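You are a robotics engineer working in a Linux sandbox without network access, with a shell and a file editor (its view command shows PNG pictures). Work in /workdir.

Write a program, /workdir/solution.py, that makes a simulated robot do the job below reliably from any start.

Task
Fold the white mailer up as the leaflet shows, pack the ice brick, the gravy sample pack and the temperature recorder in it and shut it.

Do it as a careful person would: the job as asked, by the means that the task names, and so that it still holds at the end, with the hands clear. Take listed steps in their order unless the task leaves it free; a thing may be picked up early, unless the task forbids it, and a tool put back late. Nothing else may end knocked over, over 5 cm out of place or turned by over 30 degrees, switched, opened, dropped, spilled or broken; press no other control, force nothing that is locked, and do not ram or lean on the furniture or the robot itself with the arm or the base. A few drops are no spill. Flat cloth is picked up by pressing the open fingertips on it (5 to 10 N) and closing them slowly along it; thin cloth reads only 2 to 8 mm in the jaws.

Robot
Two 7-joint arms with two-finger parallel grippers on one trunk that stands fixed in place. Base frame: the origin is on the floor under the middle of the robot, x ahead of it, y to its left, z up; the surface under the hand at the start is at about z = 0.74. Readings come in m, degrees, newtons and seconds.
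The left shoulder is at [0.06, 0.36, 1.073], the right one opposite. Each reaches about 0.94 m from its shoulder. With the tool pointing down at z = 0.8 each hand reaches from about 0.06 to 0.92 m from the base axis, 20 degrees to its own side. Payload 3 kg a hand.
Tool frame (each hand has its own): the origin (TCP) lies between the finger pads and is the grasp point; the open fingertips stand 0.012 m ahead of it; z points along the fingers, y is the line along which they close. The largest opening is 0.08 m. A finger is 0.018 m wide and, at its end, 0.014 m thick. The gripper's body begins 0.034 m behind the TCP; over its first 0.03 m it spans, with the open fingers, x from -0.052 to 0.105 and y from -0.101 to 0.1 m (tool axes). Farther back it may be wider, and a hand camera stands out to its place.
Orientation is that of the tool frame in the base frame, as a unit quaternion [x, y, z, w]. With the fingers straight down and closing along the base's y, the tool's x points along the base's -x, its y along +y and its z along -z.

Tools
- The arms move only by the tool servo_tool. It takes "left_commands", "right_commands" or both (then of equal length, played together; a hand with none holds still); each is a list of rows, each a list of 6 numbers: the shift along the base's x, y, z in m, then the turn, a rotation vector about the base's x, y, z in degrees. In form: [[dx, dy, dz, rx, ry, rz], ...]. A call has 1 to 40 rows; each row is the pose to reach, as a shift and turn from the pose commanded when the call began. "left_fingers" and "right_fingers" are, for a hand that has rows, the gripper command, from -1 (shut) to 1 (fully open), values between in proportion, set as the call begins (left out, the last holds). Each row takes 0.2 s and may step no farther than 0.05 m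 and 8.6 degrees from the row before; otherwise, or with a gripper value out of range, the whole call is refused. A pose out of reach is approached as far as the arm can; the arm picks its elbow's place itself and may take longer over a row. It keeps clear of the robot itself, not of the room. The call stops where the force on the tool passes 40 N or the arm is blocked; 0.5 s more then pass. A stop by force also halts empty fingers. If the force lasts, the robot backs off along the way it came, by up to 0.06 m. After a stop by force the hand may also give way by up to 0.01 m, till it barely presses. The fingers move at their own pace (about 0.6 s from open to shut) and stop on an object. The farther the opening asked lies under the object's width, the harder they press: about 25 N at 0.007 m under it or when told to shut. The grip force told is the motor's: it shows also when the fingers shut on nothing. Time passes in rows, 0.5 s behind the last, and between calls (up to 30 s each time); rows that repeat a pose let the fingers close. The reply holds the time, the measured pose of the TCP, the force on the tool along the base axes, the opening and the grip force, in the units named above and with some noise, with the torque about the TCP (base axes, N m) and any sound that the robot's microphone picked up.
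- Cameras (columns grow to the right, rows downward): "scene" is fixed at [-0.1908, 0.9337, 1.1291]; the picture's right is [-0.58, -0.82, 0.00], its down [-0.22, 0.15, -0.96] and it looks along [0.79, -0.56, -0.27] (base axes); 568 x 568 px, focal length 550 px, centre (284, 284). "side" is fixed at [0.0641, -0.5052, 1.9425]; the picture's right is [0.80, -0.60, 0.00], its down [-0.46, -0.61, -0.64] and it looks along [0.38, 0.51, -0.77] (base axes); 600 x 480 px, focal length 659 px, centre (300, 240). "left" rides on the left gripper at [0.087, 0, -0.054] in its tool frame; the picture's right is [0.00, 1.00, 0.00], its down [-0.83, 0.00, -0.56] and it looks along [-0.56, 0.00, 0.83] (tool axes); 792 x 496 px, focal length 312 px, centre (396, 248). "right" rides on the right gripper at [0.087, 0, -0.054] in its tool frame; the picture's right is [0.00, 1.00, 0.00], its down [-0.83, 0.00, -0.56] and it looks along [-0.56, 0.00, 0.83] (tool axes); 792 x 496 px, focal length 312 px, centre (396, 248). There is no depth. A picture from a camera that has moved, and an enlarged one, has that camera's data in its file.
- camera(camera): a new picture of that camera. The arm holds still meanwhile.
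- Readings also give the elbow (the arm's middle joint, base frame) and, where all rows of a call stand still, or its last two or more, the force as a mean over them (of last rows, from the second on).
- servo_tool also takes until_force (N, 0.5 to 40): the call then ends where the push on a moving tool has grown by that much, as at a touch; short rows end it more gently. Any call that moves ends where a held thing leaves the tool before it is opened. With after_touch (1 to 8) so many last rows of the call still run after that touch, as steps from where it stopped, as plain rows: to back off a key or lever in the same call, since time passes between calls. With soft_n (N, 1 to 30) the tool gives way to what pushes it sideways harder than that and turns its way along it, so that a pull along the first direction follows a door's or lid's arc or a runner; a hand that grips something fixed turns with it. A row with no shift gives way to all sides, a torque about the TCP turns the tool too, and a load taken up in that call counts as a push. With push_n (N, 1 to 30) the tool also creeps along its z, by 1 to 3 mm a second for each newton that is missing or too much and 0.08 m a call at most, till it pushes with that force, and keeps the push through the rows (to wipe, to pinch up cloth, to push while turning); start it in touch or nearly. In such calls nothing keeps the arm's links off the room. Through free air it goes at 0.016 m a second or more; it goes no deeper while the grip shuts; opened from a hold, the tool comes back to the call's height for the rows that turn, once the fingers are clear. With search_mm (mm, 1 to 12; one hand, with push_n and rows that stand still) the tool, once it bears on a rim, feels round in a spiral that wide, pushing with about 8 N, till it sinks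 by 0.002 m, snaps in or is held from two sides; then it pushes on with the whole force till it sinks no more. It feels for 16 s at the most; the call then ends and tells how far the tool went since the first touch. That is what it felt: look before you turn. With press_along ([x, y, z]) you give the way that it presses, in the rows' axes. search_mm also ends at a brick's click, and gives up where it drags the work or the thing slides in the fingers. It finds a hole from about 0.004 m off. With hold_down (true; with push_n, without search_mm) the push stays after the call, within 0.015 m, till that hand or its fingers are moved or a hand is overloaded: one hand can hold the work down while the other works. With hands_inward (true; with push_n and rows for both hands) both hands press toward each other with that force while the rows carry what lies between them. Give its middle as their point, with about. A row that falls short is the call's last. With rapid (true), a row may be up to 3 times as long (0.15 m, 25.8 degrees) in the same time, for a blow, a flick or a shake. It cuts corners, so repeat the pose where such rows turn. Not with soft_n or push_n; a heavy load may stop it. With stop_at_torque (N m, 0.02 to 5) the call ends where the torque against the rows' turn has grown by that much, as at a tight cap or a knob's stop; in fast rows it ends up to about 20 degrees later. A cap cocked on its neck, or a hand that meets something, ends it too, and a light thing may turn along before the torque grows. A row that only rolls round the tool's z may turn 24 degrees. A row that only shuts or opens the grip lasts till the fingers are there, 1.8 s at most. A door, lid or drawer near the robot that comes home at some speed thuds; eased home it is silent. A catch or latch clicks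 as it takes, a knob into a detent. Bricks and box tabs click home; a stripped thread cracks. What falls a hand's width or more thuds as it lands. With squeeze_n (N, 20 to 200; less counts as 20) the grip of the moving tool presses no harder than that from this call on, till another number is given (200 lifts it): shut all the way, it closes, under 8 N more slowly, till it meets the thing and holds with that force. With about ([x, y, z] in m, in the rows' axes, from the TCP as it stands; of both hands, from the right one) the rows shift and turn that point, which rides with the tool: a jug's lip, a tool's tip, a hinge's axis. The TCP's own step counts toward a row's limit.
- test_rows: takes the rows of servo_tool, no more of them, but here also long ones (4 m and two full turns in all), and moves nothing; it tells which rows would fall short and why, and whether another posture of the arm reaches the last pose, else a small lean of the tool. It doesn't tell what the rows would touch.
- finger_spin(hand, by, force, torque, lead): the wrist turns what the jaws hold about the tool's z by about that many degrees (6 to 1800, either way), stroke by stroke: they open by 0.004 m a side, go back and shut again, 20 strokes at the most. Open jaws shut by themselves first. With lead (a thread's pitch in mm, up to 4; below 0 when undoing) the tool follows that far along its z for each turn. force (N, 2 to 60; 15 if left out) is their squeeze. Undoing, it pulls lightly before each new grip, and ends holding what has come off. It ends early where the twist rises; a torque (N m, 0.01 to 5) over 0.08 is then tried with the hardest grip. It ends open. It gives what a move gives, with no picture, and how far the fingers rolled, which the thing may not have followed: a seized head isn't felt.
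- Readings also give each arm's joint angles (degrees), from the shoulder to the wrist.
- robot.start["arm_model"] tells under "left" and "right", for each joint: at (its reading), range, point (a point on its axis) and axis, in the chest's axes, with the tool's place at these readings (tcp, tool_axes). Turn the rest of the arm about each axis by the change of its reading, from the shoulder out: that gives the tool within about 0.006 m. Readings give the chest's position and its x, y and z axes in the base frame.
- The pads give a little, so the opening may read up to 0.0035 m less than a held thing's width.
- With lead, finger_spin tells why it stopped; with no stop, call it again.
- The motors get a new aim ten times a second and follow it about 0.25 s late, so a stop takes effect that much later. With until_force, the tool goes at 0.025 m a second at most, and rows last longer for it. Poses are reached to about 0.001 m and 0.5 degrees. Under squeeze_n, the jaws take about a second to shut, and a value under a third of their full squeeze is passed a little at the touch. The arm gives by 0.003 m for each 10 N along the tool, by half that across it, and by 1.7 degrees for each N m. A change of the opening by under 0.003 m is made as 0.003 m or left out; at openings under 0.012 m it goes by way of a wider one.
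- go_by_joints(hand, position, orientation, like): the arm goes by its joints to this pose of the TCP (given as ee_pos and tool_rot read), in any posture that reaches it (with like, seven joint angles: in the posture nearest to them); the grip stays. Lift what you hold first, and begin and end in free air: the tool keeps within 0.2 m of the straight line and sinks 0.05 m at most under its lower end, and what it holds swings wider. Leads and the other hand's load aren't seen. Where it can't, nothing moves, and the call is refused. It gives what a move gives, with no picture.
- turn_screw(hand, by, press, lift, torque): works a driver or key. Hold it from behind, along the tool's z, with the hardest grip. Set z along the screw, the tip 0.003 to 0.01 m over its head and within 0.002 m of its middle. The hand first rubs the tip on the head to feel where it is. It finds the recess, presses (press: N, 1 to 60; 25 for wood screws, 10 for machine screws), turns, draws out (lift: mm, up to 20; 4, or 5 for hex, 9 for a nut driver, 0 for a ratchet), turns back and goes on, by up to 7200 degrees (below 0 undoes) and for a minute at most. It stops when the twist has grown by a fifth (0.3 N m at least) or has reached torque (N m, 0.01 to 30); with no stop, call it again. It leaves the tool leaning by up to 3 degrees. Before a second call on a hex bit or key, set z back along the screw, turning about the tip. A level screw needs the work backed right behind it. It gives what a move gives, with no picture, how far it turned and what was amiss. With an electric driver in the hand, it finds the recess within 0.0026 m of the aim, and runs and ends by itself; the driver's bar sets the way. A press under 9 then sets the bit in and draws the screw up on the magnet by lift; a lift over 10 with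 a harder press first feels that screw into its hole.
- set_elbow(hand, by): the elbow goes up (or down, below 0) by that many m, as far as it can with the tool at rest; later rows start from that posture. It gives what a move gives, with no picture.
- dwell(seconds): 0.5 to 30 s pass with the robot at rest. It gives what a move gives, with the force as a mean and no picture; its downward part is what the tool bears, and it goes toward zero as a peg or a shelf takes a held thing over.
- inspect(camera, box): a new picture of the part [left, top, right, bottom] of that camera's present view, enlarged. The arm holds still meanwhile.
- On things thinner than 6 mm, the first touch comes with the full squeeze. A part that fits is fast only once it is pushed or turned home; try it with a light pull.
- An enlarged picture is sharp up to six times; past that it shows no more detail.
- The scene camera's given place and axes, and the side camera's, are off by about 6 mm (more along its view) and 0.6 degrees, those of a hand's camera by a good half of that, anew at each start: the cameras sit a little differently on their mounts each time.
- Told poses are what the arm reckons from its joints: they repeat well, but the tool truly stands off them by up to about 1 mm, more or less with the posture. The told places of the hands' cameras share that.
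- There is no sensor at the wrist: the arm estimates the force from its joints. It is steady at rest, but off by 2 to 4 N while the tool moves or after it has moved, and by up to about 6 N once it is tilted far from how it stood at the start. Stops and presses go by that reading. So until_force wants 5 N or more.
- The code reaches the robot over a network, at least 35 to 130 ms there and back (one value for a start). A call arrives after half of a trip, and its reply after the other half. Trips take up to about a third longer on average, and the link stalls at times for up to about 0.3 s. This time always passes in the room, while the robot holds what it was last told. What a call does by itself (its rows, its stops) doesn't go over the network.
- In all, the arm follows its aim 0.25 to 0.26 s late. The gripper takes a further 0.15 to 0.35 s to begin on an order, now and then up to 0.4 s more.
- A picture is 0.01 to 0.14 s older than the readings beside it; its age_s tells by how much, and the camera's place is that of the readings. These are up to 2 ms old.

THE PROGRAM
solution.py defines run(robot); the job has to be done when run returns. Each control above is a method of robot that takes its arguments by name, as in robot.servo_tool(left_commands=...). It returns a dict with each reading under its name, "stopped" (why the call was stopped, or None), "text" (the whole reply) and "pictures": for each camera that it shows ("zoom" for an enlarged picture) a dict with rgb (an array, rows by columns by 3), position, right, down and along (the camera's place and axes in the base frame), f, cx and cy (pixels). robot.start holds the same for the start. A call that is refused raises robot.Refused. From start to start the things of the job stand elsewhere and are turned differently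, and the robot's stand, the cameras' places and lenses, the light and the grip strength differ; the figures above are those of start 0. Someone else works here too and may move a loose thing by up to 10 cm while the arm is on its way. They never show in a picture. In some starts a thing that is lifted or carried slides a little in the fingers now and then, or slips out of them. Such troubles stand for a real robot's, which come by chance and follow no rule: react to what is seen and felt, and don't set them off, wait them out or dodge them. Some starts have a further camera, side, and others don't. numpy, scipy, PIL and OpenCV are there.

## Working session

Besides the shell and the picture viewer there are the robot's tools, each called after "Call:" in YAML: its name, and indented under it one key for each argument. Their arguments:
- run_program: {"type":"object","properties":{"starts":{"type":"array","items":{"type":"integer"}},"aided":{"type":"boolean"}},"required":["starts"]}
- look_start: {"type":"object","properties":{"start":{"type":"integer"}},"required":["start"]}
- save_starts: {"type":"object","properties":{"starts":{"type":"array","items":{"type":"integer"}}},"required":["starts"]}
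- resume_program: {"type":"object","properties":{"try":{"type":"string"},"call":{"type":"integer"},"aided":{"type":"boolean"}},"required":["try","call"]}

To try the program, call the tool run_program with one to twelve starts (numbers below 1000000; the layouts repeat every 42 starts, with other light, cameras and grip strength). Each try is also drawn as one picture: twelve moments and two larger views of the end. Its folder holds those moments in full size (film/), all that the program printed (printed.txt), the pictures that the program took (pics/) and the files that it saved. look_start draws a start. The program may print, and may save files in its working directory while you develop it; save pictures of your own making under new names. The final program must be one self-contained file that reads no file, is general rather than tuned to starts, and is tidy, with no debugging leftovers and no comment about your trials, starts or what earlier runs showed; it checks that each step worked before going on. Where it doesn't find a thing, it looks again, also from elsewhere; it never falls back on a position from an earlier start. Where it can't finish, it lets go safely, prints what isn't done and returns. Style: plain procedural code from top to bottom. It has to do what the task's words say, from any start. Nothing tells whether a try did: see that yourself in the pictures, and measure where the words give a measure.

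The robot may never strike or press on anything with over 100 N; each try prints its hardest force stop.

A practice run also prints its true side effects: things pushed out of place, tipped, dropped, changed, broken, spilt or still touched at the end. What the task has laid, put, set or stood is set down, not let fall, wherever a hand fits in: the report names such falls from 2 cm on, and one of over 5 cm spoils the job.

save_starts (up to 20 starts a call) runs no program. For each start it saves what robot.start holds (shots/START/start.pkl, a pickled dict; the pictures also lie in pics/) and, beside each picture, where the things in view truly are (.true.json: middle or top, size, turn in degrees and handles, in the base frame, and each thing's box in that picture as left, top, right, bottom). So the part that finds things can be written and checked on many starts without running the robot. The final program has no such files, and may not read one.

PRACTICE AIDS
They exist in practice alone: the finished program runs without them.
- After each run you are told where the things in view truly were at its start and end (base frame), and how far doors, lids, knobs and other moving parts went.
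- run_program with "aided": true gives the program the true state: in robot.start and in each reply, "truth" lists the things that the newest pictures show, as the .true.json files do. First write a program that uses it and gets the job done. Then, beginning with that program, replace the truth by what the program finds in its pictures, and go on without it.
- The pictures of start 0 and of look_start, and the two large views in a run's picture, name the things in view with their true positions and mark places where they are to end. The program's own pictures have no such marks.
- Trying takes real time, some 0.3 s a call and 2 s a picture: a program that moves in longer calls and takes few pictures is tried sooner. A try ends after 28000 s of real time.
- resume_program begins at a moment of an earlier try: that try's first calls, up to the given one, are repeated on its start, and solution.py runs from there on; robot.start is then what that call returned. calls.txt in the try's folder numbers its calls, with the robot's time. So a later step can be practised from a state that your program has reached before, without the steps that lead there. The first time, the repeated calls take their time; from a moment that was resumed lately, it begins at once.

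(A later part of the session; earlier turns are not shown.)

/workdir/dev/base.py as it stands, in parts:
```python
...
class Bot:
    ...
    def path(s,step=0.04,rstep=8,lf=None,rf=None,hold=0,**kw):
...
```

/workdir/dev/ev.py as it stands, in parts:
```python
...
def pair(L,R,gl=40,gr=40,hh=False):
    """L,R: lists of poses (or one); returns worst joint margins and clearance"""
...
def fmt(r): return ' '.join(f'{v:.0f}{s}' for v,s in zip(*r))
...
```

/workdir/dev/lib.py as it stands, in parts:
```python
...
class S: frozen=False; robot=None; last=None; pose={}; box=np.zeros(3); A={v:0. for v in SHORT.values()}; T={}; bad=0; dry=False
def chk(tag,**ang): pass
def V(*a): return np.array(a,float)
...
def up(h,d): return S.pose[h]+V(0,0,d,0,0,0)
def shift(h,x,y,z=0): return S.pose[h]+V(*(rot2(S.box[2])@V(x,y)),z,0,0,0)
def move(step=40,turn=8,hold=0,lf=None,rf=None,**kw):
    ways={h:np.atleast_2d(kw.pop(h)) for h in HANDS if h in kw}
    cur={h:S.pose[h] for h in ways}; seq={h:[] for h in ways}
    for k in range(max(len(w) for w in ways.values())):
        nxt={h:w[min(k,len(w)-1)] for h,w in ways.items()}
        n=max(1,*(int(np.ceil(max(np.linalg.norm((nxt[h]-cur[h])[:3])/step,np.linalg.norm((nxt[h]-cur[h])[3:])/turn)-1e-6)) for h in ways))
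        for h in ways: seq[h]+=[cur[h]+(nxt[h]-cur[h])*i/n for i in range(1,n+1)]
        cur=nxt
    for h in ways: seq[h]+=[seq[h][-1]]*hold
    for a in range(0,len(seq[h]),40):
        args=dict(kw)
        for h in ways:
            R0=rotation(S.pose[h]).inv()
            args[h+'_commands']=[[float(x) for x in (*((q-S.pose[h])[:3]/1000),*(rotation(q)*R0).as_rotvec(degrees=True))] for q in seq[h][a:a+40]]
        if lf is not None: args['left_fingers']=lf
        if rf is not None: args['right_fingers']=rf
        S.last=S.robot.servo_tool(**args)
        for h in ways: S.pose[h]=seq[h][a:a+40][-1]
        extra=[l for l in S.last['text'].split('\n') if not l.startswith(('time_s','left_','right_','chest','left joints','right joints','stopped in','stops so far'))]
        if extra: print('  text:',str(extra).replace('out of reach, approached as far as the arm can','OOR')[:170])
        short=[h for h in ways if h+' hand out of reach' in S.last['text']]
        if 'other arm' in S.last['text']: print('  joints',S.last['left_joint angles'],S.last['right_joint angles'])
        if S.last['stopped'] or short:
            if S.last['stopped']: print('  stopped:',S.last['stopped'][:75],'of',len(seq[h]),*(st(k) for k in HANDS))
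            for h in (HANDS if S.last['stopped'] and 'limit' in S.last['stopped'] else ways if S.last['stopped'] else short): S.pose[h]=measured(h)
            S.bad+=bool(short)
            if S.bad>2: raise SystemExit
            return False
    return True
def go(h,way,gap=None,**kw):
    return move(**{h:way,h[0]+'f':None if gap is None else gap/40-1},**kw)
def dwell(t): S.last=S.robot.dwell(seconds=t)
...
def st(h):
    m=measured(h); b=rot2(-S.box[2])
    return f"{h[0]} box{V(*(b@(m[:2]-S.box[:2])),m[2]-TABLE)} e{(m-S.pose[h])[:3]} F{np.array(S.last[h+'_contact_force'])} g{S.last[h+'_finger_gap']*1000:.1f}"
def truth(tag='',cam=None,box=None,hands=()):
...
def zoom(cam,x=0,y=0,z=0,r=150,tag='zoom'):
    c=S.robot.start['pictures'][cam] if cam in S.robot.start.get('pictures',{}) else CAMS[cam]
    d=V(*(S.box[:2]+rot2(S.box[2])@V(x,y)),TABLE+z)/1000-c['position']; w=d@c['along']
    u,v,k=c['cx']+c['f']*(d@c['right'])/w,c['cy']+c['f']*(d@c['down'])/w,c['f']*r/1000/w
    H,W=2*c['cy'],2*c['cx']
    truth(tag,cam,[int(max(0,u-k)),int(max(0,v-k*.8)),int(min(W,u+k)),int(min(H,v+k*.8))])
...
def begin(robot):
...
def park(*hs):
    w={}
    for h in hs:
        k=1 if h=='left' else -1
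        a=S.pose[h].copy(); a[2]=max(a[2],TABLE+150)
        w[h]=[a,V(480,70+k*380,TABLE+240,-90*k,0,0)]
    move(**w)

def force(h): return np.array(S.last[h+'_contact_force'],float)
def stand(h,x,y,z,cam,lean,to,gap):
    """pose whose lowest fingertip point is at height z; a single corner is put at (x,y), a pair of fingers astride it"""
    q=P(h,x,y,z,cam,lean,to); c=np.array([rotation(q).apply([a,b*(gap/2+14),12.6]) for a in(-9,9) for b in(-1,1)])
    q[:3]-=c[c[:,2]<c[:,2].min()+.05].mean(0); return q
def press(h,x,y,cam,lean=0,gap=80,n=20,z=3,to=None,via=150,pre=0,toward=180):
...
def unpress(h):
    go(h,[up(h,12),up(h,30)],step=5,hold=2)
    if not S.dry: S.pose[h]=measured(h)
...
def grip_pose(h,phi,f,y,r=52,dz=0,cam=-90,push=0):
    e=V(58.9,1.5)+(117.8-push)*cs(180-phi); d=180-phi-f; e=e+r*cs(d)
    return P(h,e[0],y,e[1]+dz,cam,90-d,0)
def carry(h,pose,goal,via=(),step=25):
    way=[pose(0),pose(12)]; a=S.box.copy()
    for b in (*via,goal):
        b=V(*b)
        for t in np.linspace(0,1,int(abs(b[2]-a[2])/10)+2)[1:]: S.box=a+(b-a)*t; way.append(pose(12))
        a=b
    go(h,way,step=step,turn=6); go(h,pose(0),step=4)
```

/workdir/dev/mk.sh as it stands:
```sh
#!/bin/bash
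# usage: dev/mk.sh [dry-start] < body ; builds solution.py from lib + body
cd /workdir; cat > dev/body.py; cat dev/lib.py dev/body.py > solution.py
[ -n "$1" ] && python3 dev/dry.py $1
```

```bash
cd /workdir; dev/mk.sh 3 <<'EOF'
def run(robot):
    begin(robot); L,R=HANDS
    zoom('side',0,0,0,220)
    a=62 if S.dry else S.A['F']; Y=28
    go(R,up(R,60),gap=80); park(R)
    G=lambda p,f,r=54,**k: grip_pose(L,p,f,Y,r,cam=90,**k)
    q=G(0,a,100); go(L,[up(L,100),q+V(0,0,30,0,0,0),q],gap=50); go(L,G(0,a),step=8); chk('pre',F=a); go(L,S.pose[L],gap=0,hold=5); truth('pinch',hands=[L])
    S.frozen=True
    PH=[0,30,50,70,85,100,115,130,145,155]; FF=[110,110,105,95,80,55,30,12,-3,-8]
    H=lambda p: G(p,np.interp(p,PH,FF),dz=-np.interp(p,[0,50,80,120,155],[0,1,3,3,2]))
    go(L,[G(0,x) for x in np.linspace(a,110,8)],hold=2); truth('f110',hands=[L])
    for p0,p in zip(PH,PH[1:]):
        go(L,[H(x) for x in np.linspace(p0,p,6)[1:]],step=10,turn=5,hold=2); truth(p,hands=[L])
    dwell(15); zoom('scene',60,0,60,250); zoom('side',0,0,0,220)
    go(L,[H(x) for x in np.linspace(150,100,11)],step=15,hold=2); truth('back',hands=[L])
    go(L,[G(x,np.interp(x,[0,100],[80,55])) for x in np.linspace(95,0,20)],step=15,hold=2); truth('down',hands=[L])
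    go(L,G(0,90),hold=2); zoom('side',0,0,60,220)
EOF
```

```text
dry done 18 calls
```

Call:
resume_program:
  try: "045_start3"
  call: 18
  aided: true

```text
start 3: the program ran to its end; ended at 109 s after 25 calls; force stops 0; side effects: sample box front is still touched; picture: runs/046_start3/film.png
truly, at the start (base frame, m): white mailer middle [0.541, 0.143, 0.741], turned -26.0 degrees; ice brick middle [0.419, -0.265, 0.748], turned 35.0 degrees; white mailer inside top [0.543, 0.146, 0.743], turned -26.0 degrees; gravy sample pack middle [0.68, -0.27, 0.748], turned -150.0 degrees; temperature recorder middle [0.562, -0.197, 0.748], turned 64.0 degrees; white mailer right back ear middle [0.691, 0.173, 0.741], turned to 0.0 degrees (shut 90.0, open 0.0); white mailer back wall middle [0.582, 0.227, 0.741], turned to -0.0 degrees (shut 90.0, open 0.0); white mailer right lid wing middle [0.723, 0.261, 0.741], turned to 0.0 degrees (shut 90.0, open 0.0); white mailer right outer wall middle [0.661, 0.085, 0.741], turned to -0.0 degrees (shut 90.0, open 0.0); white mailer lid middle [0.622, 0.31, 0.741], turned to -0.0 degrees (shut 90.0, open 0.0); white mailer right wall top middle [0.695, 0.069, 0.741], turned to 0.0 degrees (shut 90.0, open 0.0); white mailer right inner wall middle [0.729, 0.052, 0.741], turned to 0.0 degrees (shut 90.0, open 0.0); white mailer right front ear middle [0.61, 0.007, 0.741], turned to -0.0 degrees (shut 90.0, open 0.0); white mailer left back ear middle [0.472, 0.279, 0.741], turned to 0.0 degrees (shut 90.0, open 0.0); white mailer front wall middle [0.501, 0.059, 0.741], turned to 0.0 degrees (shut 90.0, open 0.0); white mailer tuck flap middle [0.66, 0.389, 0.741], turned to -0.0 degrees (shut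 90.0, open 0.0)
truly, at the end (base frame, m): white mailer middle [0.539, 0.142, 0.742], turned -26.0 degrees; ice brick middle [0.419, -0.265, 0.748], turned 35.0 degrees; white mailer inside top [0.54, 0.145, 0.744], turned -26.0 degrees; gravy sample pack middle [0.68, -0.27, 0.748], turned -150.0 degrees; temperature recorder middle [0.562, -0.197, 0.748], turned 64.0 degrees; white mailer front wall middle [0.512, 0.089, 0.776], turned to 89.5 degrees (shut 90.0, open 0.0); white mailer left front ear middle [0.403, 0.142, 0.775], turned to 0.0 degrees (shut 90.0, open 0.0); white mailer left outer wall middle [0.419, 0.2, 0.742], turned to 0.5 degrees (shut 90.0, open 0.0); white mailer right front ear middle [0.621, 0.035, 0.776], turned to 0.0 degrees (shut 90.0, open 0.0); white mailer left wall top middle [0.385, 0.217, 0.742], turned to -0.0 degrees (shut 90.0, open 0.0); white mailer back wall middle [0.58, 0.226, 0.742], turned to 0.0 degrees (shut 90.0, open 0.0); white mailer right outer wall middle [0.658, 0.083, 0.743], turned to 0.0 degrees (shut 90.0, open 0.0); white mailer left back ear middle [0.47, 0.278, 0.742], turned to 0.4 degrees (shut 90.0, open 0.0); white mailer left inner wall middle [0.352, 0.233, 0.742], turned to -0.0 degrees (shut 90.0, open 0.0); white mailer right wall top middle [0.692, 0.067, 0.743], turned to -0.0 degrees (shut 90.0, open 0.0); white mailer right back ear middle [0.688, 0.171, 0.743], turned to 0.1 degrees (shut 90.0, open 0.0)
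truly, parts that move: white mailer right back ear turns from 90 (shut) to 0 (open) degrees: 0 at the start, 0 to 0.1 on the way, 0.1 at the end; white mailer back wall turns from 90 (shut) to 0 (open) degrees: -0 at the start, -0.1 to 12.5 on the way, 0 at the end; white mailer right lid wing turns from 90 (shut) to 0 (open) degrees: 0 at the start, 0 to 0 on the way, 0 at the end; white mailer right outer wall turns from 90 (shut) to 0 (open) degrees: -0 at the start, -0 to 0.1 on the way, 0 at the end; white mailer lid turns from 90 (shut) to 0 (open) degrees: -0 at the start, -0 to 12.1 on the way, 10.9 at the end; white mailer right wall top turns from 90 (shut) to 0 (open) degrees: 0 at the start, 0 to 0 on the way, -0 at the end; white mailer right inner wall turns from 90 (shut) to 0 (open) degrees: 0 at the start, 0 to 0 on the way, 0 at the end; white mailer right front ear turns from 90 (shut) to 0 (open) degrees: -0 at the start, -0 to -0 on the way, 0 at the end
```

```bash
cd /workdir; cat $(ls -d runs/*|tail -1)/log.txt
```

```text
[begin]  M(538,141,1) th64 tilt0 F=62
[zoom]  M(538,141,1) th64 tilt0 F=62
[pinch]  M(538,141,2) th64 tilt0 F=63 l box[-83.7  27.9  49.5] e[0.2 0.3 0.2] F[ 2.3 -0.7  1.5] g2.3
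[f110]  d(0,-1,2) th64 tilt0 F=110 l box[-40.2  27.8  52.9] e[0.3 0.1 0.7] F[-0.6 -1.2  0.9] g2.5
[30]  d(13,-0,43) th64 tilt17 F=123 B=7 l box[-1.5 28.3 95.3] e[-0.2  0.4  0.8] F[-2.1 -1.1 -0.5] g2.5
[50]  d(38,-0,68) th64 tilt22 F=132 B=7 l box[ 32.5  28.2 114. ] e[-0.   0.5  0.4] F[-1.9 -2.2 -1.7] g2.5
[70]  d(68,-0,77) th64 tilt33 F=131 B=12 lid=12 l box[ 70.7  28.2 124.3] e[-0.3  0.   0.5] F[-1.6 -2.6  1.9] g2.5
[85]  d(98,-1,84) th64 tilt33 F=131 B=12 lid=11 l box[101.1  27.8 130.6] e[0.3 0.2 0.8] F[-1.8 -1.6  0.1] g2.5
[100]  d(131,-0,87) th64 tilt27 F=128 B=7 l box[128.1  28.4 137.6] e[-0.5  0.   0.3] F[-1.4 -3.9  0.2] g2.5
[115]  d(163,-1,81) th64 tilt24 F=121 B=6 l box[152.7  27.9 136.7] e[ 0.  -0.2  0.5] F[-1.2 -2.9 -0.2] g2.5
[130]  d(189,-0,68) th64 tilt21 F=121 B=6 l box[176.9  28.3 122.4] e[-0.4 -0.1  0.1] F[-2.2 -2.4  1.6] g2.5
[145]  d(211,-1,49) th64 tilt17 F=124 B=6 l box[197.5  27.6 100.3] e[ 0.2 -0.6  0.3] F[-2.1 -2.1 -0.9] g2.5
[155]  d(222,0,34) th64 tilt15 F=132 B=6 l box[210.1  28.2  79. ] e[-0.5 -0.7  0.3] F[-1.2 -1.6 -0.9] g2.5
[zoom]  d(222,0,34) th64 tilt15 F=132 B=6
[zoom]  d(222,0,34) th64 tilt15 F=132 B=6
[back]  d(133,-1,89) th64 tilt25 F=129 B=6 l box[128.6  27.4 137.9] e[0.6 0.  0.6] F[-1.5 -1.6 -1.6] g2.5
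[down]  d(0,0,2) th64 tilt0 F=80 l box[-68.7  28.2  55.4] e[-0.4 -0.3  0.7] F[ 0.3 -0.4  0.3] g2.5
[zoom]  d(1,-0,2) th64 tilt0 F=90
```

```bash
cd /workdir
cat > /tmp/s2.py <<'EOF'
import sys; sys.path.insert(0,'/workdir/dev')
from ev import *
PF1=np.array([(0,85),(30,70),(60,45),(88,25)],float)
PF2=np.array([(88,25),(110,15),(130,5),(145,-3),(155,-8)],float)
for th in (100,115,130):
  for x,y in ((540,-60),(540,20),(600,-60),(600,20),(560,80)):
    S.box=V(x,y,th)
    Rr=[grip_pose('right',p,f,-28,55,cam=-90) for p,f in PF1]
    best=[]
    for X,Y,cam,lean in ((222,0,0,15),(222,0,0,25),(222,20,0,20),(225,0,30,20),(225,0,-30,20)):
        r=pair([stand('left',X,Y,3,cam,lean,cam,60)],Rr,60,2,True); best.append((min(r[0][0]+15,r[0][2]),X,Y,cam,lean,fmt(r)))
    r2=pair([V(480,480,TABLE+300,-90,0,0)],[grip_pose('right',p,f,-28,55,cam=-90) for p,f in PF2])
    print(th,x,y,max(best)[1:],'| 2:',fmt(r2))
EOF
python3 /tmp/s2.py
```

```text
100 540 -60 (222, 0, 0, 25, '30j6 52j4 44pilot/handL') | 2: 32j4 -78j4 112handL/l7
100 540 20 (225, 0, 30, 20, '20j6 45j4 31pilot/handL') | 2: 32j4 -139j4 73l7/l7
100 600 -60 (222, 0, 0, 25, '38j6 50j4 45pilot/handL') | 2: 32j4 -107j4 131handL/l7
100 600 20 (222, 0, 0, 25, '39j4 29j4 34j6/j6') | 2: 32j4 -163j4 100l7/l7
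100 560 80 (225, 0, 30, 20, '25j6 19j4 29j6/j6') | 2: 32j4 -190j4 66l7/l7
115 540 -60 (222, 20, 0, 20, '17j6 42j7 37body2/wrist') | 2: 32j4 28j4 128handL/l7
115 540 20 (225, 0, 30, 20, '8j6 49j7 31pilot/handL') | 2: 32j4 -77j4 69handL/l7
115 600 -60 (222, 20, 0, 20, '24j6 41j7 37body2/wrist') | 2: 32j4 12j4 127handL/l7
115 600 20 (222, 20, 0, 20, '25j6 43j4 37body2/wrist') | 2: 32j4 -99j4 72l7/l7
115 560 80 (225, 0, 30, 20, '10j6 35j4 31pilot/handL') | 2: 32j4 -129j4 45handL/l7
130 540 -60 (222, 20, 0, 20, '8j6 29j7 37body2/wrist') | 2: 32j4 52j2 161j6/l7
130 540 20 (222, 20, 0, 20, '3j6 36j7 37body2/wrist') | 2: 32j4 32j4 100j6/l7
130 600 -60 (222, 20, 0, 20, '15j6 28j7 37body2/wrist') | 2: 32j4 48j2 155j6/l7
130 600 20 (222, 20, 0, 20, '12j6 32j7 37body2/wrist') | 2: 32j4 22j4 103j6/l7
130 560 80 (222, 20, 0, 20, '3j6 38j7 23j6/j6') | 2: 32j4 -60j4 62handL/l7
```

```bash
cd /workdir; cat > /tmp/s2.py <<'EOF'
import sys; sys.path.insert(0,'/workdir/dev')
from ev import *
PF1=np.array([(0,85),(45,58),(75,35),(100,20)],float)
for th in (-15,-35,-55,-70):
  for x,y in ((470,60),(470,140),(520,100),(520,180)):
    S.box=V(x,y,th)
    best=[]
    for Yp in (28,60):
      Ll=[grip_pose('left',p,f,Yp,55,cam=90) for p,f in PF1]
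      for X,Y,cam,lean,to in ((222,0,0,15,0),(222,-20,-45,20,-45),(215,-40,-90,20,-90)):
        r=pair(Ll,[stand('right',X,Y,3,cam,lean,to,60)],2,60,True); best.append((round(min(r[0][0]+15,r[0][1]+15,r[0][2])),Yp,X,Y,cam,lean,fmt(r)))
    best.sort(); print(th,x,y,best[-1],best[-2])
EOF
python3 /tmp/s2.py
```

```text
-15 470 60 (38, 60, 215, -40, -90, 20, '23j4 49j2 46l7/j6') (16, 28, 215, -40, -90, 20, '25j4 49j2 16l7/j6')
-15 470 140 (32, 28, 215, -40, -90, 20, '17j4 44j2 32l7/j6') (31, 60, 215, -40, -90, 20, '16j4 44j2 62l7/j6')
-15 520 100 (42, 60, 215, -40, -90, 20, '27j4 40j2 54l7/j6') (24, 28, 215, -40, -90, 20, '29j4 40j2 24l7/j6')
-15 520 180 (37, 60, 215, -40, -90, 20, '22j4 33j4 63body/aux') (36, 28, 215, -40, -90, 20, '22j4 33j4 36handL/pilot')
-35 470 60 (41, 60, 215, -40, -90, 20, '26j4 37j6 63body/aux') (36, 28, 215, -40, -90, 20, '26j4 37j6 36handL/pilot')
-35 470 140 (34, 60, 222, -20, -45, 20, '19j4 48j2 35wrist/body2') (34, 60, 215, -40, -90, 20, '19j4 40j6 63body/aux')
-35 520 100 (46, 60, 215, -40, -90, 20, '31j4 45j6 63body/aux') (36, 28, 215, -40, -90, 20, '30j4 45j6 36handL/pilot')
-35 520 180 (41, 60, 215, -40, -90, 20, '26j4 47j2 63body/aux') (36, 28, 215, -40, -90, 20, '24j4 47j2 36handL/pilot')
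-55 470 60 (39, 60, 215, -40, -90, 20, '31j4 24j6 63body/aux') (36, 28, 215, -40, -90, 20, '29j4 24j6 36handL/pilot')
-55 470 140 (40, 60, 215, -40, -90, 20, '25j4 28j6 63body/aux') (36, 28, 215, -40, -90, 20, '22j4 28j6 36handL/pilot')
-55 520 100 (46, 60, 215, -40, -90, 20, '34j4 31j6 63body/aux') (36, 28, 215, -40, -90, 20, '33j4 31j6 36handL/pilot')
-55 520 180 (47, 60, 215, -40, -90, 20, '32j4 35j6 55j6/l7') (36, 28, 215, -40, -90, 20, '28j4 35j6 36handL/pilot')
-70 470 60 (35, 60, 222, -20, -45, 20, '36j4 30j6 35wrist/body2') (32, 60, 215, -40, -90, 20, '36j4 17j6 58j6/fore')
-70 470 140 (37, 60, 215, -40, -90, 20, '30j4 22j6 52j6/l7') (36, 28, 215, -40, -90, 20, '25j4 22j6 36handL/pilot')
-70 520 100 (39, 60, 215, -40, -90, 20, '39j4 24j6 49j6/l7') (36, 28, 215, -40, -90, 20, '37j4 24j6 36handL/pilot')
-70 520 180 (42, 60, 215, -40, -90, 20, '38j4 30j6 42j6/l7') (35, 60, 222, -20, -45, 20, '38j4 37j6 35wrist/body2')
```

```bash
cd /workdir; cat > /tmp/s2.py <<'EOF'
import sys; sys.path.insert(0,'/workdir/dev')
from ev import *
PF1=np.array([(0,85),(45,58),(75,35),(95,22)],float)
PF2=np.array([(95,22),(130,5),(145,-3),(155,-8)],float)
for th in (10,22,34):
  for x,y in ((440,20),(440,100),(480,20),(480,100)):
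    S.box=V(x,y,th)
    best=[]
    for Yp in (40,):
      Ll=[grip_pose('left',p,f,Yp,55,cam=90) for p,f in PF1]
      for X,Y,cam,lean,to in ((215,-30,-90,25,-90),(215,-30,-90,35,-90),(215,-30,-60,30,-60),(215,-30,-120,30,-120)):
        r=pair(Ll,[stand('right',X,Y,3,cam,lean,to,80)],2,80,True); best.append((round(min(r[0][0]+15,r[0][1]+15,r[0][2])),Yp,X,Y,cam,lean,fmt(r)))
    r2=pair([grip_pose('left',p,f,40,55,cam=90) for p,f in PF2],[V(480,-400,TABLE+300,90,0,0)])
    best.sort(); print(th,x,y,best[-1],fmt(r2))
EOF
python3 /tmp/s2.py
```

```text
10 440 20 (16, 40, 215, -30, -90, 35, '27j4 40j2 16pilot/j6') -65j4 30j4 300j6/j6
10 440 100 (29, 40, 215, -30, -90, 35, '18j4 34j2 29l7/j6') 0j4 30j4 359j6/j6
10 480 20 (19, 40, 215, -30, -90, 35, '32j4 35j2 19pilot/j6') -97j4 30j4 315j6/j6
10 480 100 (30, 40, 215, -30, -90, 35, '23j4 28j2 30l7/j6') -84j4 30j4 373j6/j6
22 440 20 (11, 40, 215, -30, -90, 35, '30j4 36j2 11pilot/j6') 29j4 30j4 318j6/j6
22 440 100 (20, 40, 215, -30, -90, 35, '19j4 28j2 20pilot/j6') 33j4 30j4 379j6/j6
22 480 20 (12, 40, 215, -30, -90, 35, '34j4 29j2 12pilot/j6') -52j4 30j4 332j6/j6
22 480 100 (21, 40, 215, -30, -90, 35, '24j4 6j4 21pilot/j6') 7j4 30j4 392j6/j6
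34 440 20 (6, 40, 215, -30, -90, 35, '32j4 31j2 6pilot/j6') 46j2 30j4 331j6/j6
34 440 100 (13, 40, 215, -30, -90, 35, '21j4 6j4 13pilot/j6') 44j4 30j4 394j6/j6
34 480 20 (6, 40, 215, -30, -90, 35, '36j4 15j4 6pilot/j6') 38j4 30j4 343j6/j6
34 480 100 (-53, 40, 215, -30, -120, 30, '26j4 -68j4 -23l7/j6') 38j4 30j4 406j6/j6
```

```bash
cd /workdir; cat > /tmp/s2.py <<'EOF'
import sys; sys.path.insert(0,'/workdir/dev')
from ev import *
PF1=np.array([(0,105),(45,70),(75,38),(98,15)],float)
for th in (-45,-60):
  for x,y in ((480,140),(480,190),(520,190)):
    S.box=V(x,y,th)
    best=[]
    Ll=[grip_pose('left',p,f,24,55,cam=90) for p,f in PF1]
    for X,Y,cam,lean,to,g in ((228,0,0,22,0,80),(228,0,0,30,0,80),(228,0,-20,25,-20,80),(228,-10,-30,25,-30,80),(228,0,20,25,20,80)):
        r=pair(Ll,[stand('right',X,Y,3,cam,lean,to,g)],2,g,True); best.append((round(min(r[0][0]+15,r[0][1]+15,r[0][2])),X,Y,cam,lean,fmt(r)))
    best.sort(); print(th,x,y,best[-1],best[-2])
EOF
python3 /tmp/s2.py
```

```text
-45 480 140 (22, 228, -10, -30, 25, '37j4 48j2 22l7/j6') (11, 228, 0, 0, 30, '37j4 41j2 11handU/j6')
-45 480 190 (31, 228, -10, -30, 25, '33j4 45j2 31handL/pilot') (20, 228, 0, -20, 25, '33j4 43j2 20l7/j6')
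-45 520 190 (31, 228, -10, -30, 25, '40j4 40j2 31handL/pilot') (21, 228, 0, -20, 25, '40j4 37j2 21l7/j6')
-60 480 140 (31, 228, -10, -30, 25, '38j4 47j6 31handL/pilot') (22, 228, 0, -20, 25, '38j4 54j6 22l7/j6')
-60 480 190 (31, 228, -10, -30, 25, '34j4 47j6 31handL/pilot') (25, 228, 0, -20, 25, '34j4 52j2 25handL/pilot')
-60 520 190 (31, 228, -10, -30, 25, '42j4 50j2 31handL/pilot') (27, 228, 0, 0, 30, '42j4 44j2 27handU/j6')
```

```bash
cd /workdir; dev/mk.sh 3 <<'EOF'
def run(robot):
    begin(robot); L,R=HANDS
    zoom('side',0,0,0,220)
    a=62 if S.dry else S.A['F']; Y=26
    go(R,up(R,60),gap=80); go(R,V(480,-400,TABLE+300,90,0,0))
    G=lambda p,f,r=54,**k: grip_pose(L,p,f,Y,r,cam=90,**k)
    q=G(0,a,100); go(L,[up(L,100),q+V(0,0,30,0,0,0),q],gap=50); go(L,G(0,a),step=8); go(L,S.pose[L],gap=0,hold=5); truth('pinch',hands=[L])
    go(L,[G(0,x) for x in np.linspace(a,75,3)])
    carry(L,lambda z:G(0,75,dz=z),(490,180,-60)); S.frozen=True; zoom('side',0,0,0,220)
    press(R,228,-15,-35,lean=25,n=28,gap=80,pre=3); print(S.info)
    PH=[0,15,30,45,60,75,90,100]; FF=[102,97,85,70,55,38,23,15]
    H=lambda p: G(p,np.interp(p,PH,FF),push=np.interp(p,[0,15,45,90],[0,2,3,2]))
    go(L,[G(0,x) for x in np.linspace(75,102,6)])
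    for p0,p in zip(PH,PH[1:]):
        go(L,[H(x) for x in np.linspace(p0,p,4)[1:]],step=10,turn=5,hold=2); truth(p,hands=[L])
    dwell(8); zoom('scene',60,0,60,250); print(st(R))
    go(L,[H(x) for x in np.linspace(95,65,7)],step=15,hold=2); truth('back',hands=[L])
    unpress(R); go(R,[shift(R,80,-60,40),V(480,-400,TABLE+300,90,0,0)])
    go(L,G(62,55,dz=1)); truth('free',hands=[L])
    carry(L,lambda z:G(62,55,dz=z),(500,140,50)); zoom('side',0,0,0,220)
    PH=[62,70,80,90,100,115,130,145,155]; FF=[55,75,75,65,50,30,12,-3,-8]
    H=lambda p: G(p,np.interp(p,PH,FF),dz=-np.interp(p,[62,80,120,155],[0,2.5,2.5,2]))
    for p0,p in zip(PH,PH[1:]):
        go(L,[H(x) for x in np.linspace(p0,p,4)[1:]],step=10,turn=5,hold=2); truth(p,hands=[L])
    dwell(15); zoom('scene',60,0,60,250); zoom('side',0,0,0,220)
    go(L,[G(x,np.interp(x,[100,155],[20,-8]),dz=-1) for x in np.linspace(150,100,11)],step=15,hold=2); truth('back',hands=[L])
    go(L,[G(x,np.interp(x,[0,100],[80,20])) for x in np.linspace(95,0,20)],step=15,hold=2); truth('down',hands=[L])
    go(L,G(0,88),hold=2); zoom('side',0,0,60,220)
EOF
```

```text
!! go(L,[H(x) for x in np.linspace(p0,p,4)[1:]],step= {'arm': (7, 'l7/j6 row 3/5')}
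dry done 37 calls
```

Call:
resume_program:
  try: "045_start3"
  call: 18
  aided: true

```text
start 3: the program ran to its end; ended at 161 s after 48 calls; force stops 0; side effects: sample box front is still touched; picture: runs/047_start3/film.png
truly, at the start (base frame, m): white mailer middle [0.541, 0.143, 0.741], turned -26.0 degrees; ice brick middle [0.419, -0.265, 0.748], turned 35.0 degrees; white mailer inside top [0.543, 0.146, 0.743], turned -26.0 degrees; gravy sample pack middle [0.68, -0.27, 0.748], turned -150.0 degrees; temperature recorder middle [0.562, -0.197, 0.748], turned 64.0 degrees; white mailer right back ear middle [0.691, 0.173, 0.741], turned to 0.0 degrees (shut 90.0, open 0.0); white mailer back wall middle [0.582, 0.227, 0.741], turned to -0.0 degrees (shut 90.0, open 0.0); white mailer right lid wing middle [0.723, 0.261, 0.741], turned to 0.0 degrees (shut 90.0, open 0.0); white mailer right outer wall middle [0.661, 0.085, 0.741], turned to -0.0 degrees (shut 90.0, open 0.0); white mailer lid middle [0.622, 0.31, 0.741], turned to -0.0 degrees (shut 90.0, open 0.0); white mailer right wall top middle [0.695, 0.069, 0.741], turned to 0.0 degrees (shut 90.0, open 0.0); white mailer right inner wall middle [0.729, 0.052, 0.741], turned to 0.0 degrees (shut 90.0, open 0.0); white mailer right front ear middle [0.61, 0.007, 0.741], turned to -0.0 degrees (shut 90.0, open 0.0); white mailer left back ear middle [0.472, 0.279, 0.741], turned to 0.0 degrees (shut 90.0, open 0.0); white mailer front wall middle [0.501, 0.059, 0.741], turned to 0.0 degrees (shut 90.0, open 0.0); white mailer tuck flap middle [0.66, 0.389, 0.741], turned to -0.0 degrees (shut 90.0, open 0.0)
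truly, at the end (base frame, m): white mailer middle [0.501, 0.14, 0.742], turned -40.0 degrees; ice brick middle [0.419, -0.265, 0.748], turned 35.0 degrees; white mailer inside top [0.503, 0.143, 0.743], turned -40.0 degrees; gravy sample pack middle [0.68, -0.27, 0.748], turned -150.0 degrees; temperature recorder middle [0.562, -0.197, 0.748], turned 64.0 degrees; white mailer front wall middle [0.462, 0.094, 0.776], turned to 87.3 degrees (shut 90.0, open 0.0); white mailer left front ear middle [0.369, 0.172, 0.775], turned to 0.0 degrees (shut 90.0, open 0.0); white mailer left outer wall middle [0.399, 0.225, 0.742], turned to 0.0 degrees (shut 90.0, open 0.0); white mailer back wall middle [0.547, 0.195, 0.774], turned to 67.7 degrees (shut 90.0, open 0.0); white mailer right front ear middle [0.555, 0.015, 0.775], turned to 0.0 degrees (shut 90.0, open 0.0); white mailer left back ear middle [0.454, 0.273, 0.772], turned to 0.0 degrees (shut 90.0, open 0.0); white mailer left wall top middle [0.37, 0.25, 0.742], turned to -0.0 degrees (shut 90.0, open 0.0); white mailer right outer wall middle [0.603, 0.054, 0.742], turned to 0.3 degrees (shut 90.0, open 0.0); white mailer lid middle [0.57, 0.222, 0.858], turned to -0.0 degrees (shut 90.0, open 0.0); white mailer left inner wall middle [0.341, 0.274, 0.742], turned to -0.0 degrees (shut 90.0, open 0.0); white mailer left lid wing middle [0.484, 0.295, 0.858], turned to 0.2 degrees (shut 90.0, open 0.0)
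truly, parts that move: white mailer right back ear turns from 90 (shut) to 0 (open) degrees: 0 at the start, 0 to 0.2 on the way, 0.2 at the end; white mailer back wall turns from 90 (shut) to 0 (open) degrees: -0 at the start, -0 to 140.6 on the way, 67.7 at the end; white mailer right lid wing turns from 90 (shut) to 0 (open) degrees: 0 at the start, 0 to 0.4 on the way, 0.3 at the end; white mailer right outer wall turns from 90 (shut) to 0 (open) degrees: -0 at the start, -0.7 to 0.4 on the way, 0.3 at the end; white mailer lid turns from 90 (shut) to 0 (open) degrees: -0 at the start, -0 to 12.6 on the way, -0 at the end; white mailer right wall top turns from 90 (shut) to 0 (open) degrees: 0 at the start, 0 to 0 on the way, -0 at the end; white mailer right inner wall turns from 90 (shut) to 0 (open) degrees: 0 at the start, 0 to 0 on the way, 0 at the end; white mailer right front ear turns from 90 (shut) to 0 (open) degrees: -0 at the start, -0 to -0 on the way, 0 at the end
```

```bash
cd /workdir; cat $(ls -d runs/*|tail -1)/log.txt
```

```text
[begin]  M(538,141,1) th64 tilt0 F=62
[zoom]  M(538,141,1) th64 tilt0 F=62
[pinch]  M(538,142,2) th64 tilt0 F=62 l box[-84.6  25.7  48.9] e[ 0.   0.4 -0.4] F[ 1.9 -1.   1.2] g2.8
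[zoom]  d(0,-1,2) th-60 tilt0 F=74
want[ 1.5 -2.6] f0[-0.8  2.   1. ] f1[ 0.4 -2.6 29.9] f2[ 1.9 -3.8 27.6]
[15]  d(2,-1,20) th-60 tilt12 F=101 lid=5 B=7 l box[-35.   25.8  82.3] e[-1.3  1.9  0.8] F[1.2 2.8 2.2] g2.8
[30]  d(6,-1,37) th-60 tilt24 F=94 lid=10 B=14 l box[-22.3  25.9 108.8] e[-2.2  3.6  0.7] F[-1.6  5.5  4. ] g2.8
[45]  d(16,-1,45) th-60 tilt43 F=75 lid=3 B=40 l box[ -2.2  25.8 132.5] e[-1.6  2.3  0.9] F[-1.3  3.8  4.5] g2.8
[60]  d(28,-1,53) th-60 tilt58 F=59 B=57 l box[ 21.9  26.  151.5] e[-1.1  1.9  1.4] F[2.2 2.9 2.8] g2.8
[75]  d(42,-1,59) th-60 tilt73 F=42 B=73 l box[ 48.3  26.1 164.3] e[-0.8  1.6  1.6] F[3.8 1.8 3.4] g2.5
[90]  d(57,-1,60) th-60 tilt88 F=27 B=88 l box[ 78.8  26.  168.6] e[-0.6  1.1  1.6] F[3.  1.9 5.2] g2.5
[100]  d(68,-1,60) th-60 tilt98 F=18 B=98 l box[100.8  26.1 166.9] e[-0.4  0.9  2.4] F[3.  0.9 3.6] g2.5
[zoom]  d(68,-1,60) th-60 tilt99 F=18 B=98
r box[225.9 -13.2  18.1] e[0. 0. 0.] F[ 1.  -1.6 28.7] g79.8
[back]  d(33,-1,55) th-60 tilt64 F=51 B=64 l box[ 31.5  25.8 157.1] e[-0.6  0.7  2. ] F[1.5 0.8 5.8] g2.5
[free]  d(31,-1,55) th-60 tilt62 F=55 B=62 l box[ 27.8  26.1 155.4] e[-0.1  0.3  0.8] F[ 2.9 -2.7  1.1] g2.5
[zoom]  d(30,-1,54) th50 tilt62 F=55 B=62
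[70]  d(40,0,57) th50 tilt69 F=76 B=69 l box[ 63.7  26.  143. ] e[0.5 0.6 0.9] F[-1.  -2.   3.8] g2.5
[80]  d(50,-0,59) th50 tilt78 F=78 B=78 l box[ 87.1  26.  139.3] e[-0.2 -0.3  1.5] F[-1.6 -1.8  5.9] g2.5
[90]  d(60,-0,60) th50 tilt88 F=68 B=88 l box[107.7  26.1 141.6] e[-0.2 -0.   2. ] F[-2.9 -1.9  6.1] g2.5
[100]  d(71,-1,60) th50 tilt98 F=54 B=98 l box[127.   26.6 144.4] e[0.1 1.1 2.4] F[-1.7 -1.   8.6] g2.5
[115]  d(87,-0,56) th50 tilt112 F=35 B=112 l box[154.3  26.4 140.7] e[0.6 1.3 4. ] F[-1.3  1.  10.3] g2.5
[130]  d(97,-1,47) th50 tilt130 F=14 B=129 l box[178.9  26.4 124.9] e[0.8 1.6 2.3] F[0.7 0.6 6.4] g2.5
[145]  d(107,-0,43) th50 tilt145 F=2 lid=6 B=139 Lo=-3 LBe=-2 l box[201.4  26.3 106.4] e[2.  2.9 6.2] F[-0.1  1.6 14.7] g3.2
[155]  d(112,0,44) th50 tilt153 F=11 lid=13 B=140 Lo=-3 LBe=-3 l box[216.4  26.1  86.5] e[3.4 4.3 7.8] F[ 6.   4.3 21.8] g6.7
[zoom]  d(111,-1,44) th50 tilt153 F=11 lid=12 B=141 Lo=-2 LBe=-4
[zoom]  d(111,-1,44) th50 tilt153 F=11 lid=12 B=141 Lo=-2 LBe=-4
[back]  d(68,-0,60) th50 tilt100 F=21 B=100 l box[106.1  26.1 164.4] e[-0.2 -0.1  1.1] F[-1.8 -0.4  1.7] g2.5
[down]  d(1,-1,2) th50 tilt0 F=80 B=67 l box[-67.6  26.1  55.4] e[0.3 0.6 0.7] F[ 0.4 -1.5  1. ] g2.5
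[zoom]  d(1,-1,2) th50 tilt0 F=87 B=68
```

```bash
cd /workdir
cat runs/047_start3/calls.txt | tr '\n' ';' | sed 's/servo_tool/s/g'; ls runs/047_start3/pics; cat dev/mont.py
```

```text
1 3.2 s s;2 3.3 s inspect;3 7.9 s s;4 9.4 s s;5 11.6 s s;6 13.3 s s;7 18.3 s s;8 19.9 s s;9 22.2 s s;10 26.0 s s;11 27.9 s s;12 31.1 s s;13 36.3 s s;14 38.8 s s;15 45.4 s dwell;16 47.1 s s;17 48.0 s s;18 50.4 s s;19 50.4 s camera;20 50.6 s camera;21 50.7 s inspect;22 52.2 s s;23 55.2 s s;24 59.2 s s;25 61.0 s s;26 63.1 s s;27 64.4 s s;28 70.8 s s;29 72.0 s s;30 72.0 s inspect;31 77.4 s s;32 79.0 s s;33 81.1 s s;34 82.7 s s;35 84.4 s s;36 86.6 s s;37 88.8 s s;38 90.9 s s;39 93.1 s s;40 94.6 s s;41 96.8 s s;42 98.3 s s;43 106.9 s dwell;44 107.0 s inspect;45 109.3 s s;46 111.7 s s;47 114.8 s s;48 115.6 s s;49 121.4 s s;50 122.5 s s;51 122.6 s inspect;52 124.8 s s;53 126.3 s s;54 127.9 s s;55 129.4 s s;56 131.0 s s;57 132.5 s s;58 134.7 s s;59 136.3 s s;60 151.8 s dwell;61 151.9 s inspect;62 151.9 s inspect;63 155.1 s s;64 160.1 s s;65 161.2 s s;66 161.3 s inspect;028_scene.json
028_scene.png
029_side.json
029_side.png
030_zoom.json
030_zoom.png
042_zoom.json
042_zoom.png
061_zoom.json
061_zoom.png
070_zoom.json
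070_zoom.png
083_zoom.json
083_zoom.png
084_zoom.json
084_zoom.png
089_zoom.json
089_zoom.png
import sys
from PIL import Image
def mont(files,out,cols=2,w=None):
    ims=[Image.open(f).convert('RGB') for f in files]
    if w: ims=[i.resize((w,int(i.height*w/i.width)),Image.LANCZOS) for i in ims]
    W=max(i.width for i in ims);H=max(i.height for i in ims)
    rows=(len(ims)+cols-1)//cols
    M=Image.new('RGB',(W*cols,H*rows))
    for k,i in enumerate(ims): M.paste(i,((k%cols)*W,(k//cols)*H))
    M.save(out)
if __name__=='__main__':
    mont(sys.argv[4:],sys.argv[1],int(sys.argv[2]),int(sys.argv[3]) or None)
```

View /workdir/runs/047_start3/film.png

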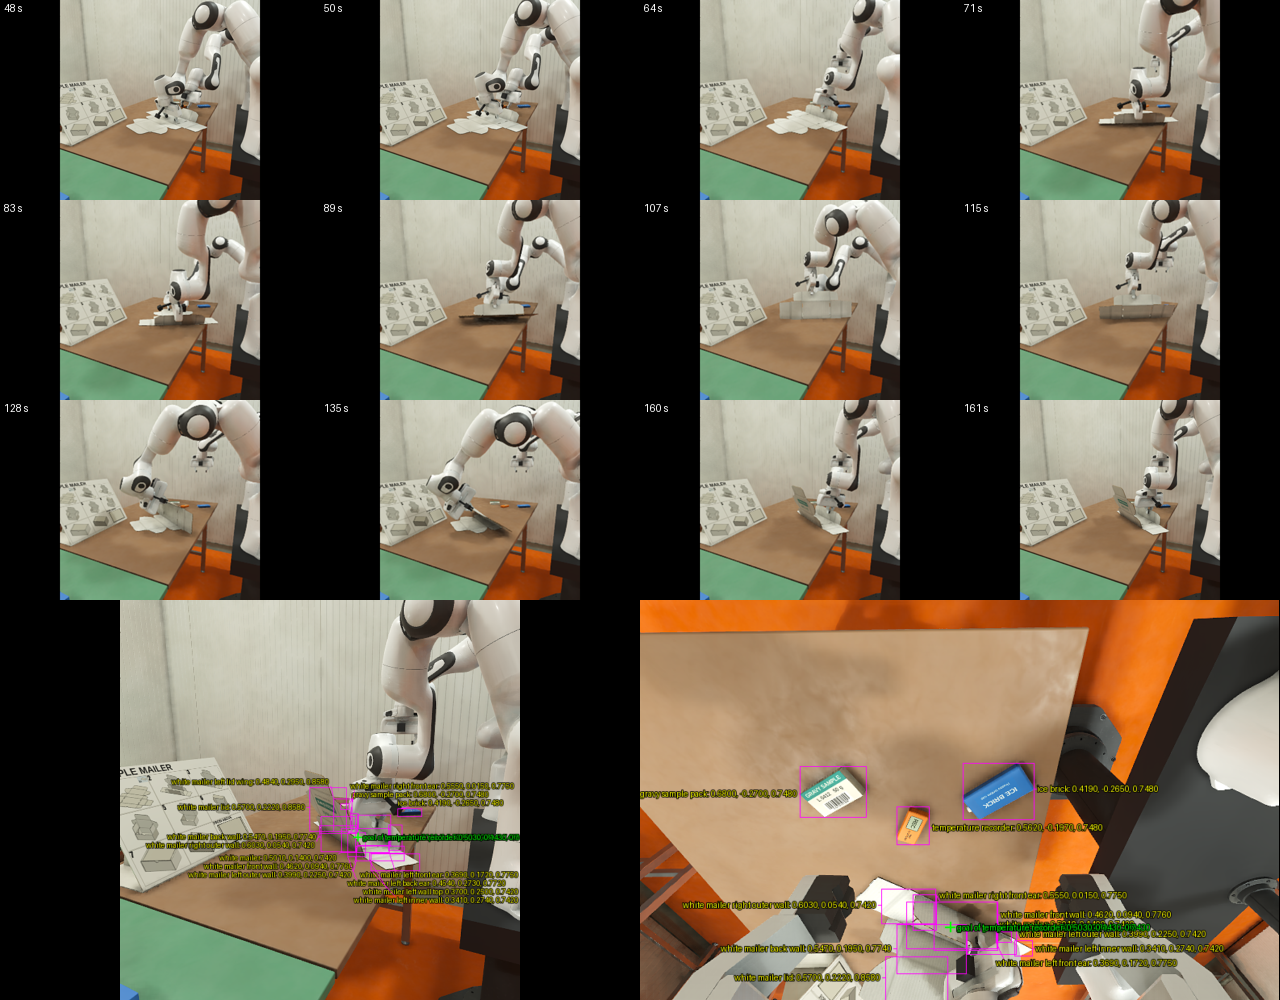

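```bash
cd /workdir; dev/mk.sh <<'EOF'
def run(robot):
    begin(robot); L,R=HANDS
    S.box=V(500,140,50); S.frozen=True; Y=26
    G=lambda p,f,r=54,**k: grip_pose(L,p,f,Y,r,cam=90,**k)
    def tq(): return np.array(S.last['left_wrist_torque'])*1000
    for p in (92,85,78,72,66,60,50,35,15,0):
        go(L,G(p,np.interp(p,[0,100],[80,20])),step=10,hold=3); truth(p); print('     ',force(L),tq())
    dwell(10); truth('10s')
    for f in (70,60,50,40,30,40,50,60,70,80,90):
        go(L,G(0,f),step=10,hold=3); truth(f); print('     ',force(L),tq())
EOF
```

```text
(no output)
```

Call:
resume_program:
  try: "047_start3"
  call: 63
  aided: true

```text
start 3: the program ran to its end; ended at 199 s after 24 calls; force stops 2, the hardest at 47 N; side effects: sample box front is still touched; picture: runs/048_start3/film.png
truly, at the start (base frame, m): white mailer middle [0.541, 0.143, 0.741], turned -26.0 degrees; ice brick middle [0.419, -0.265, 0.748], turned 35.0 degrees; white mailer inside top [0.543, 0.146, 0.743], turned -26.0 degrees; gravy sample pack middle [0.68, -0.27, 0.748], turned -150.0 degrees; temperature recorder middle [0.562, -0.197, 0.748], turned 64.0 degrees; white mailer right back ear middle [0.691, 0.173, 0.741], turned to 0.0 degrees (shut 90.0, open 0.0); white mailer back wall middle [0.582, 0.227, 0.741], turned to -0.0 degrees (shut 90.0, open 0.0); white mailer right lid wing middle [0.723, 0.261, 0.741], turned to 0.0 degrees (shut 90.0, open 0.0); white mailer right outer wall middle [0.661, 0.085, 0.741], turned to -0.0 degrees (shut 90.0, open 0.0); white mailer lid middle [0.622, 0.31, 0.741], turned to -0.0 degrees (shut 90.0, open 0.0); white mailer right wall top middle [0.695, 0.069, 0.741], turned to 0.0 degrees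 (shut 90.0, open 0.0); white mailer right inner wall middle [0.729, 0.052, 0.741], turned to 0.0 degrees (shut 90.0, open 0.0); white mailer right front ear middle [0.61, 0.007, 0.741], turned to -0.0 degrees (shut 90.0, open 0.0); white mailer left back ear middle [0.472, 0.279, 0.741], turned to 0.0 degrees (shut 90.0, open 0.0); white mailer front wall middle [0.501, 0.059, 0.741], turned to 0.0 degrees (shut 90.0, open 0.0); white mailer tuck flap middle [0.66, 0.389, 0.741], turned to -0.0 degrees (shut 90.0, open 0.0)
truly, at the end (base frame, m): white mailer middle [0.501, 0.141, 0.741], turned -40.0 degrees; ice brick middle [0.419, -0.265, 0.748], turned 35.0 degrees; white mailer inside top [0.503, 0.144, 0.743], turned -40.0 degrees; gravy sample pack middle [0.68, -0.27, 0.748], turned -150.0 degrees; temperature recorder middle [0.562, -0.197, 0.748], turned 64.0 degrees; white mailer front wall middle [0.462, 0.095, 0.776], turned to 88.7 degrees (shut 90.0, open 0.0); white mailer left front ear middle [0.369, 0.173, 0.775], turned to 0.0 degrees (shut 90.0, open 0.0); white mailer left outer wall middle [0.399, 0.226, 0.742], turned to 0.1 degrees (shut 90.0, open 0.0); white mailer back wall middle [0.545, 0.194, 0.775], turned to 72.7 degrees (shut 90.0, open 0.0); white mailer right front ear middle [0.556, 0.017, 0.775], turned to 0.0 degrees (shut 90.0, open 0.0); white mailer left back ear middle [0.452, 0.271, 0.773], turned to 0.0 degrees (shut 90.0, open 0.0); white mailer left wall top middle [0.369, 0.25, 0.742], turned to -0.0 degrees (shut 90.0, open 0.0); white mailer lid middle [0.563, 0.215, 0.862], turned to -0.2 degrees (shut 90.0, open 0.0); white mailer right outer wall middle [0.603, 0.056, 0.741], turned to 0.0 degrees (shut 90.0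, open 0.0); white mailer left lid wing middle [0.476, 0.287, 0.862], turned to 0.2 degrees (shut 90.0, open 0.0); white mailer right back ear middle [0.638, 0.116, 0.773], turned to 0.1 degrees (shut 90.0, open 0.0)
truly, parts that move: white mailer right back ear turns from 90 (shut) to 0 (open) degrees: 0 at the start, 0 to 0.2 on the way, 0.1 at the end; white mailer back wall turns from 90 (shut) to 0 (open) degrees: -0 at the start, -0 to 140.6 on the way, 72.7 at the end; white mailer right lid wing turns from 90 (shut) to 0 (open) degrees: 0 at the start, 0 to 0.4 on the way, 0.3 at the end; white mailer right outer wall turns from 90 (shut) to 0 (open) degrees: -0 at the start, -0.7 to 0.4 on the way, 0 at the end; white mailer lid turns from 90 (shut) to 0 (open) degrees: -0 at the start, -0.2 to 12.6 on the way, -0.2 at the end; white mailer right wall top turns from 90 (shut) to 0 (open) degrees: 0 at the start, 0 to 0 on the way, -0 at the end; white mailer right inner wall turns from 90 (shut) to 0 (open) degrees: 0 at the start, 0 to 0 on the way, 0 at the end; white mailer right front ear turns from 90 (shut) to 0 (open) degrees: -0 at the start, -0 to -0 on the way, 0 at the end
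```

```bash
cd /workdir; cat $(ls -d runs/*|tail -1)/log.txt
```

```text
[begin]  M(544,192,60) th50 tilt100 F=21 B=100
[92]  d(60,0,60) th50 tilt92 F=26 B=92
      [ 0.6 -0.4  2.4] [  90.   70. -270.]
[85]  d(52,-0,60) th50 tilt85 F=30 B=85
      [-2.  -0.8  4.5] [-80. -80. 110.]
[78]  d(45,-0,60) th50 tilt79 F=34 B=79
      [-0.9 -0.5  2.8] [-50. 160. -80.]
[72]  d(38,-1,58) th50 tilt72 F=38 B=72
      [-1.2 -1.7  4.2] [ 70. 110. -70.]
[66]  d(33,-1,56) th50 tilt66 F=42 B=67
      [-1.3 -0.6  4.6] [-250.  160. -130.]
[60]  d(28,-1,53) th50 tilt59 F=46 B=67
      [-2.7 -2.2  3.5] [ -20.  -80. -110.]
[50]  d(21,-0,47) th50 tilt49 F=52 B=66
      [ 0.1 -0.3  0.9] [110. 110.  30.]
[35]  d(11,-0,35) th50 tilt34 F=60 B=66
      [-1.1  0.1 -0.3] [190. -50.  80.]
[15]  d(3,-0,17) th50 tilt15 F=72 B=67
      [0.1 0.  0.8] [  70. -220.   30.]
  stopped: stopped in row 6 (left hand): the force on the tool passed its limit at 40  of 7 l box[-66.7  26.3  55.2] e[0.8 1.4 0.5] F[ 1.3 -0.7 -0.6] g2.5 r box[-426.5 -331.8  300.1] e[ 0.2  0.3 -0.1] F[ 2.2  1.6 -0.1] g80.0
      [ 1.3 -0.7 -0.6] [290. -80.  70.]
[10s]  d(2,1,2) th50 tilt0 F=80 B=68
[70]  d(0,0,2) th50 tilt0 F=70 B=69
      [ 2.5 -1.4  0.6] [350.  90. 130.]
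[60]  d(1,-1,2) th50 tilt0 F=59 B=70
      [ 3.3 -2.4  2.6] [190. 320.  20.]
[50]  d(1,-1,2) th50 tilt0 F=49 B=70
      [ 3.7 -1.5  2. ] [240. 160. 180.]
[40]  d(-2,-3,4) th49 tilt2 F=41 B=71
      [ 6.6  6.6 25.4] [-1280.  1720.   -70.]
  stopped: stopped in row 2 (left hand): the force on the tool passed its limit at 47  of 5 l box[-99.1  24.   45.2] e[ 5.7  3.7 16.7] F[6.2 0.1 1.7] g2.5 r box[-426.5 -331.6  300.3] e[-0.1  0.1  0.2] F[0.1 1.7 1.5] g80.0
[30]  d(-0,-4,5) th49 tilt3 F=40 B=70
      [6.2 0.1 1.7] [170. 250. 210.]
[40]  d(-2,-4,5) th49 tilt2 F=41 B=70
      [ 4.5  5.7 26.3] [-1430.  1420.  -220.]
[50]  d(1,-1,2) th50 tilt0 F=49 B=71
      [ 3.5 -0.9  0.2] [310.  80.  20.]
[60]  d(-0,-1,2) th50 tilt0 F=59 B=71
      [ 1.4 -1.5  0.3] [400.  30. -10.]
[70]  d(-0,-1,2) th50 tilt0 F=69 B=72
      [ 2.9 -1.5  0.9] [350. 160. -70.]
[80]  d(1,-1,2) th50 tilt0 F=79 B=72
      [ 0.9 -0.4  1.7] [ 150.  180. -100.]
[90]  d(1,-0,2) th50 tilt0 F=89 B=73
      [ 0.7 -1.2  1.7] [370.  20. -70.]
```

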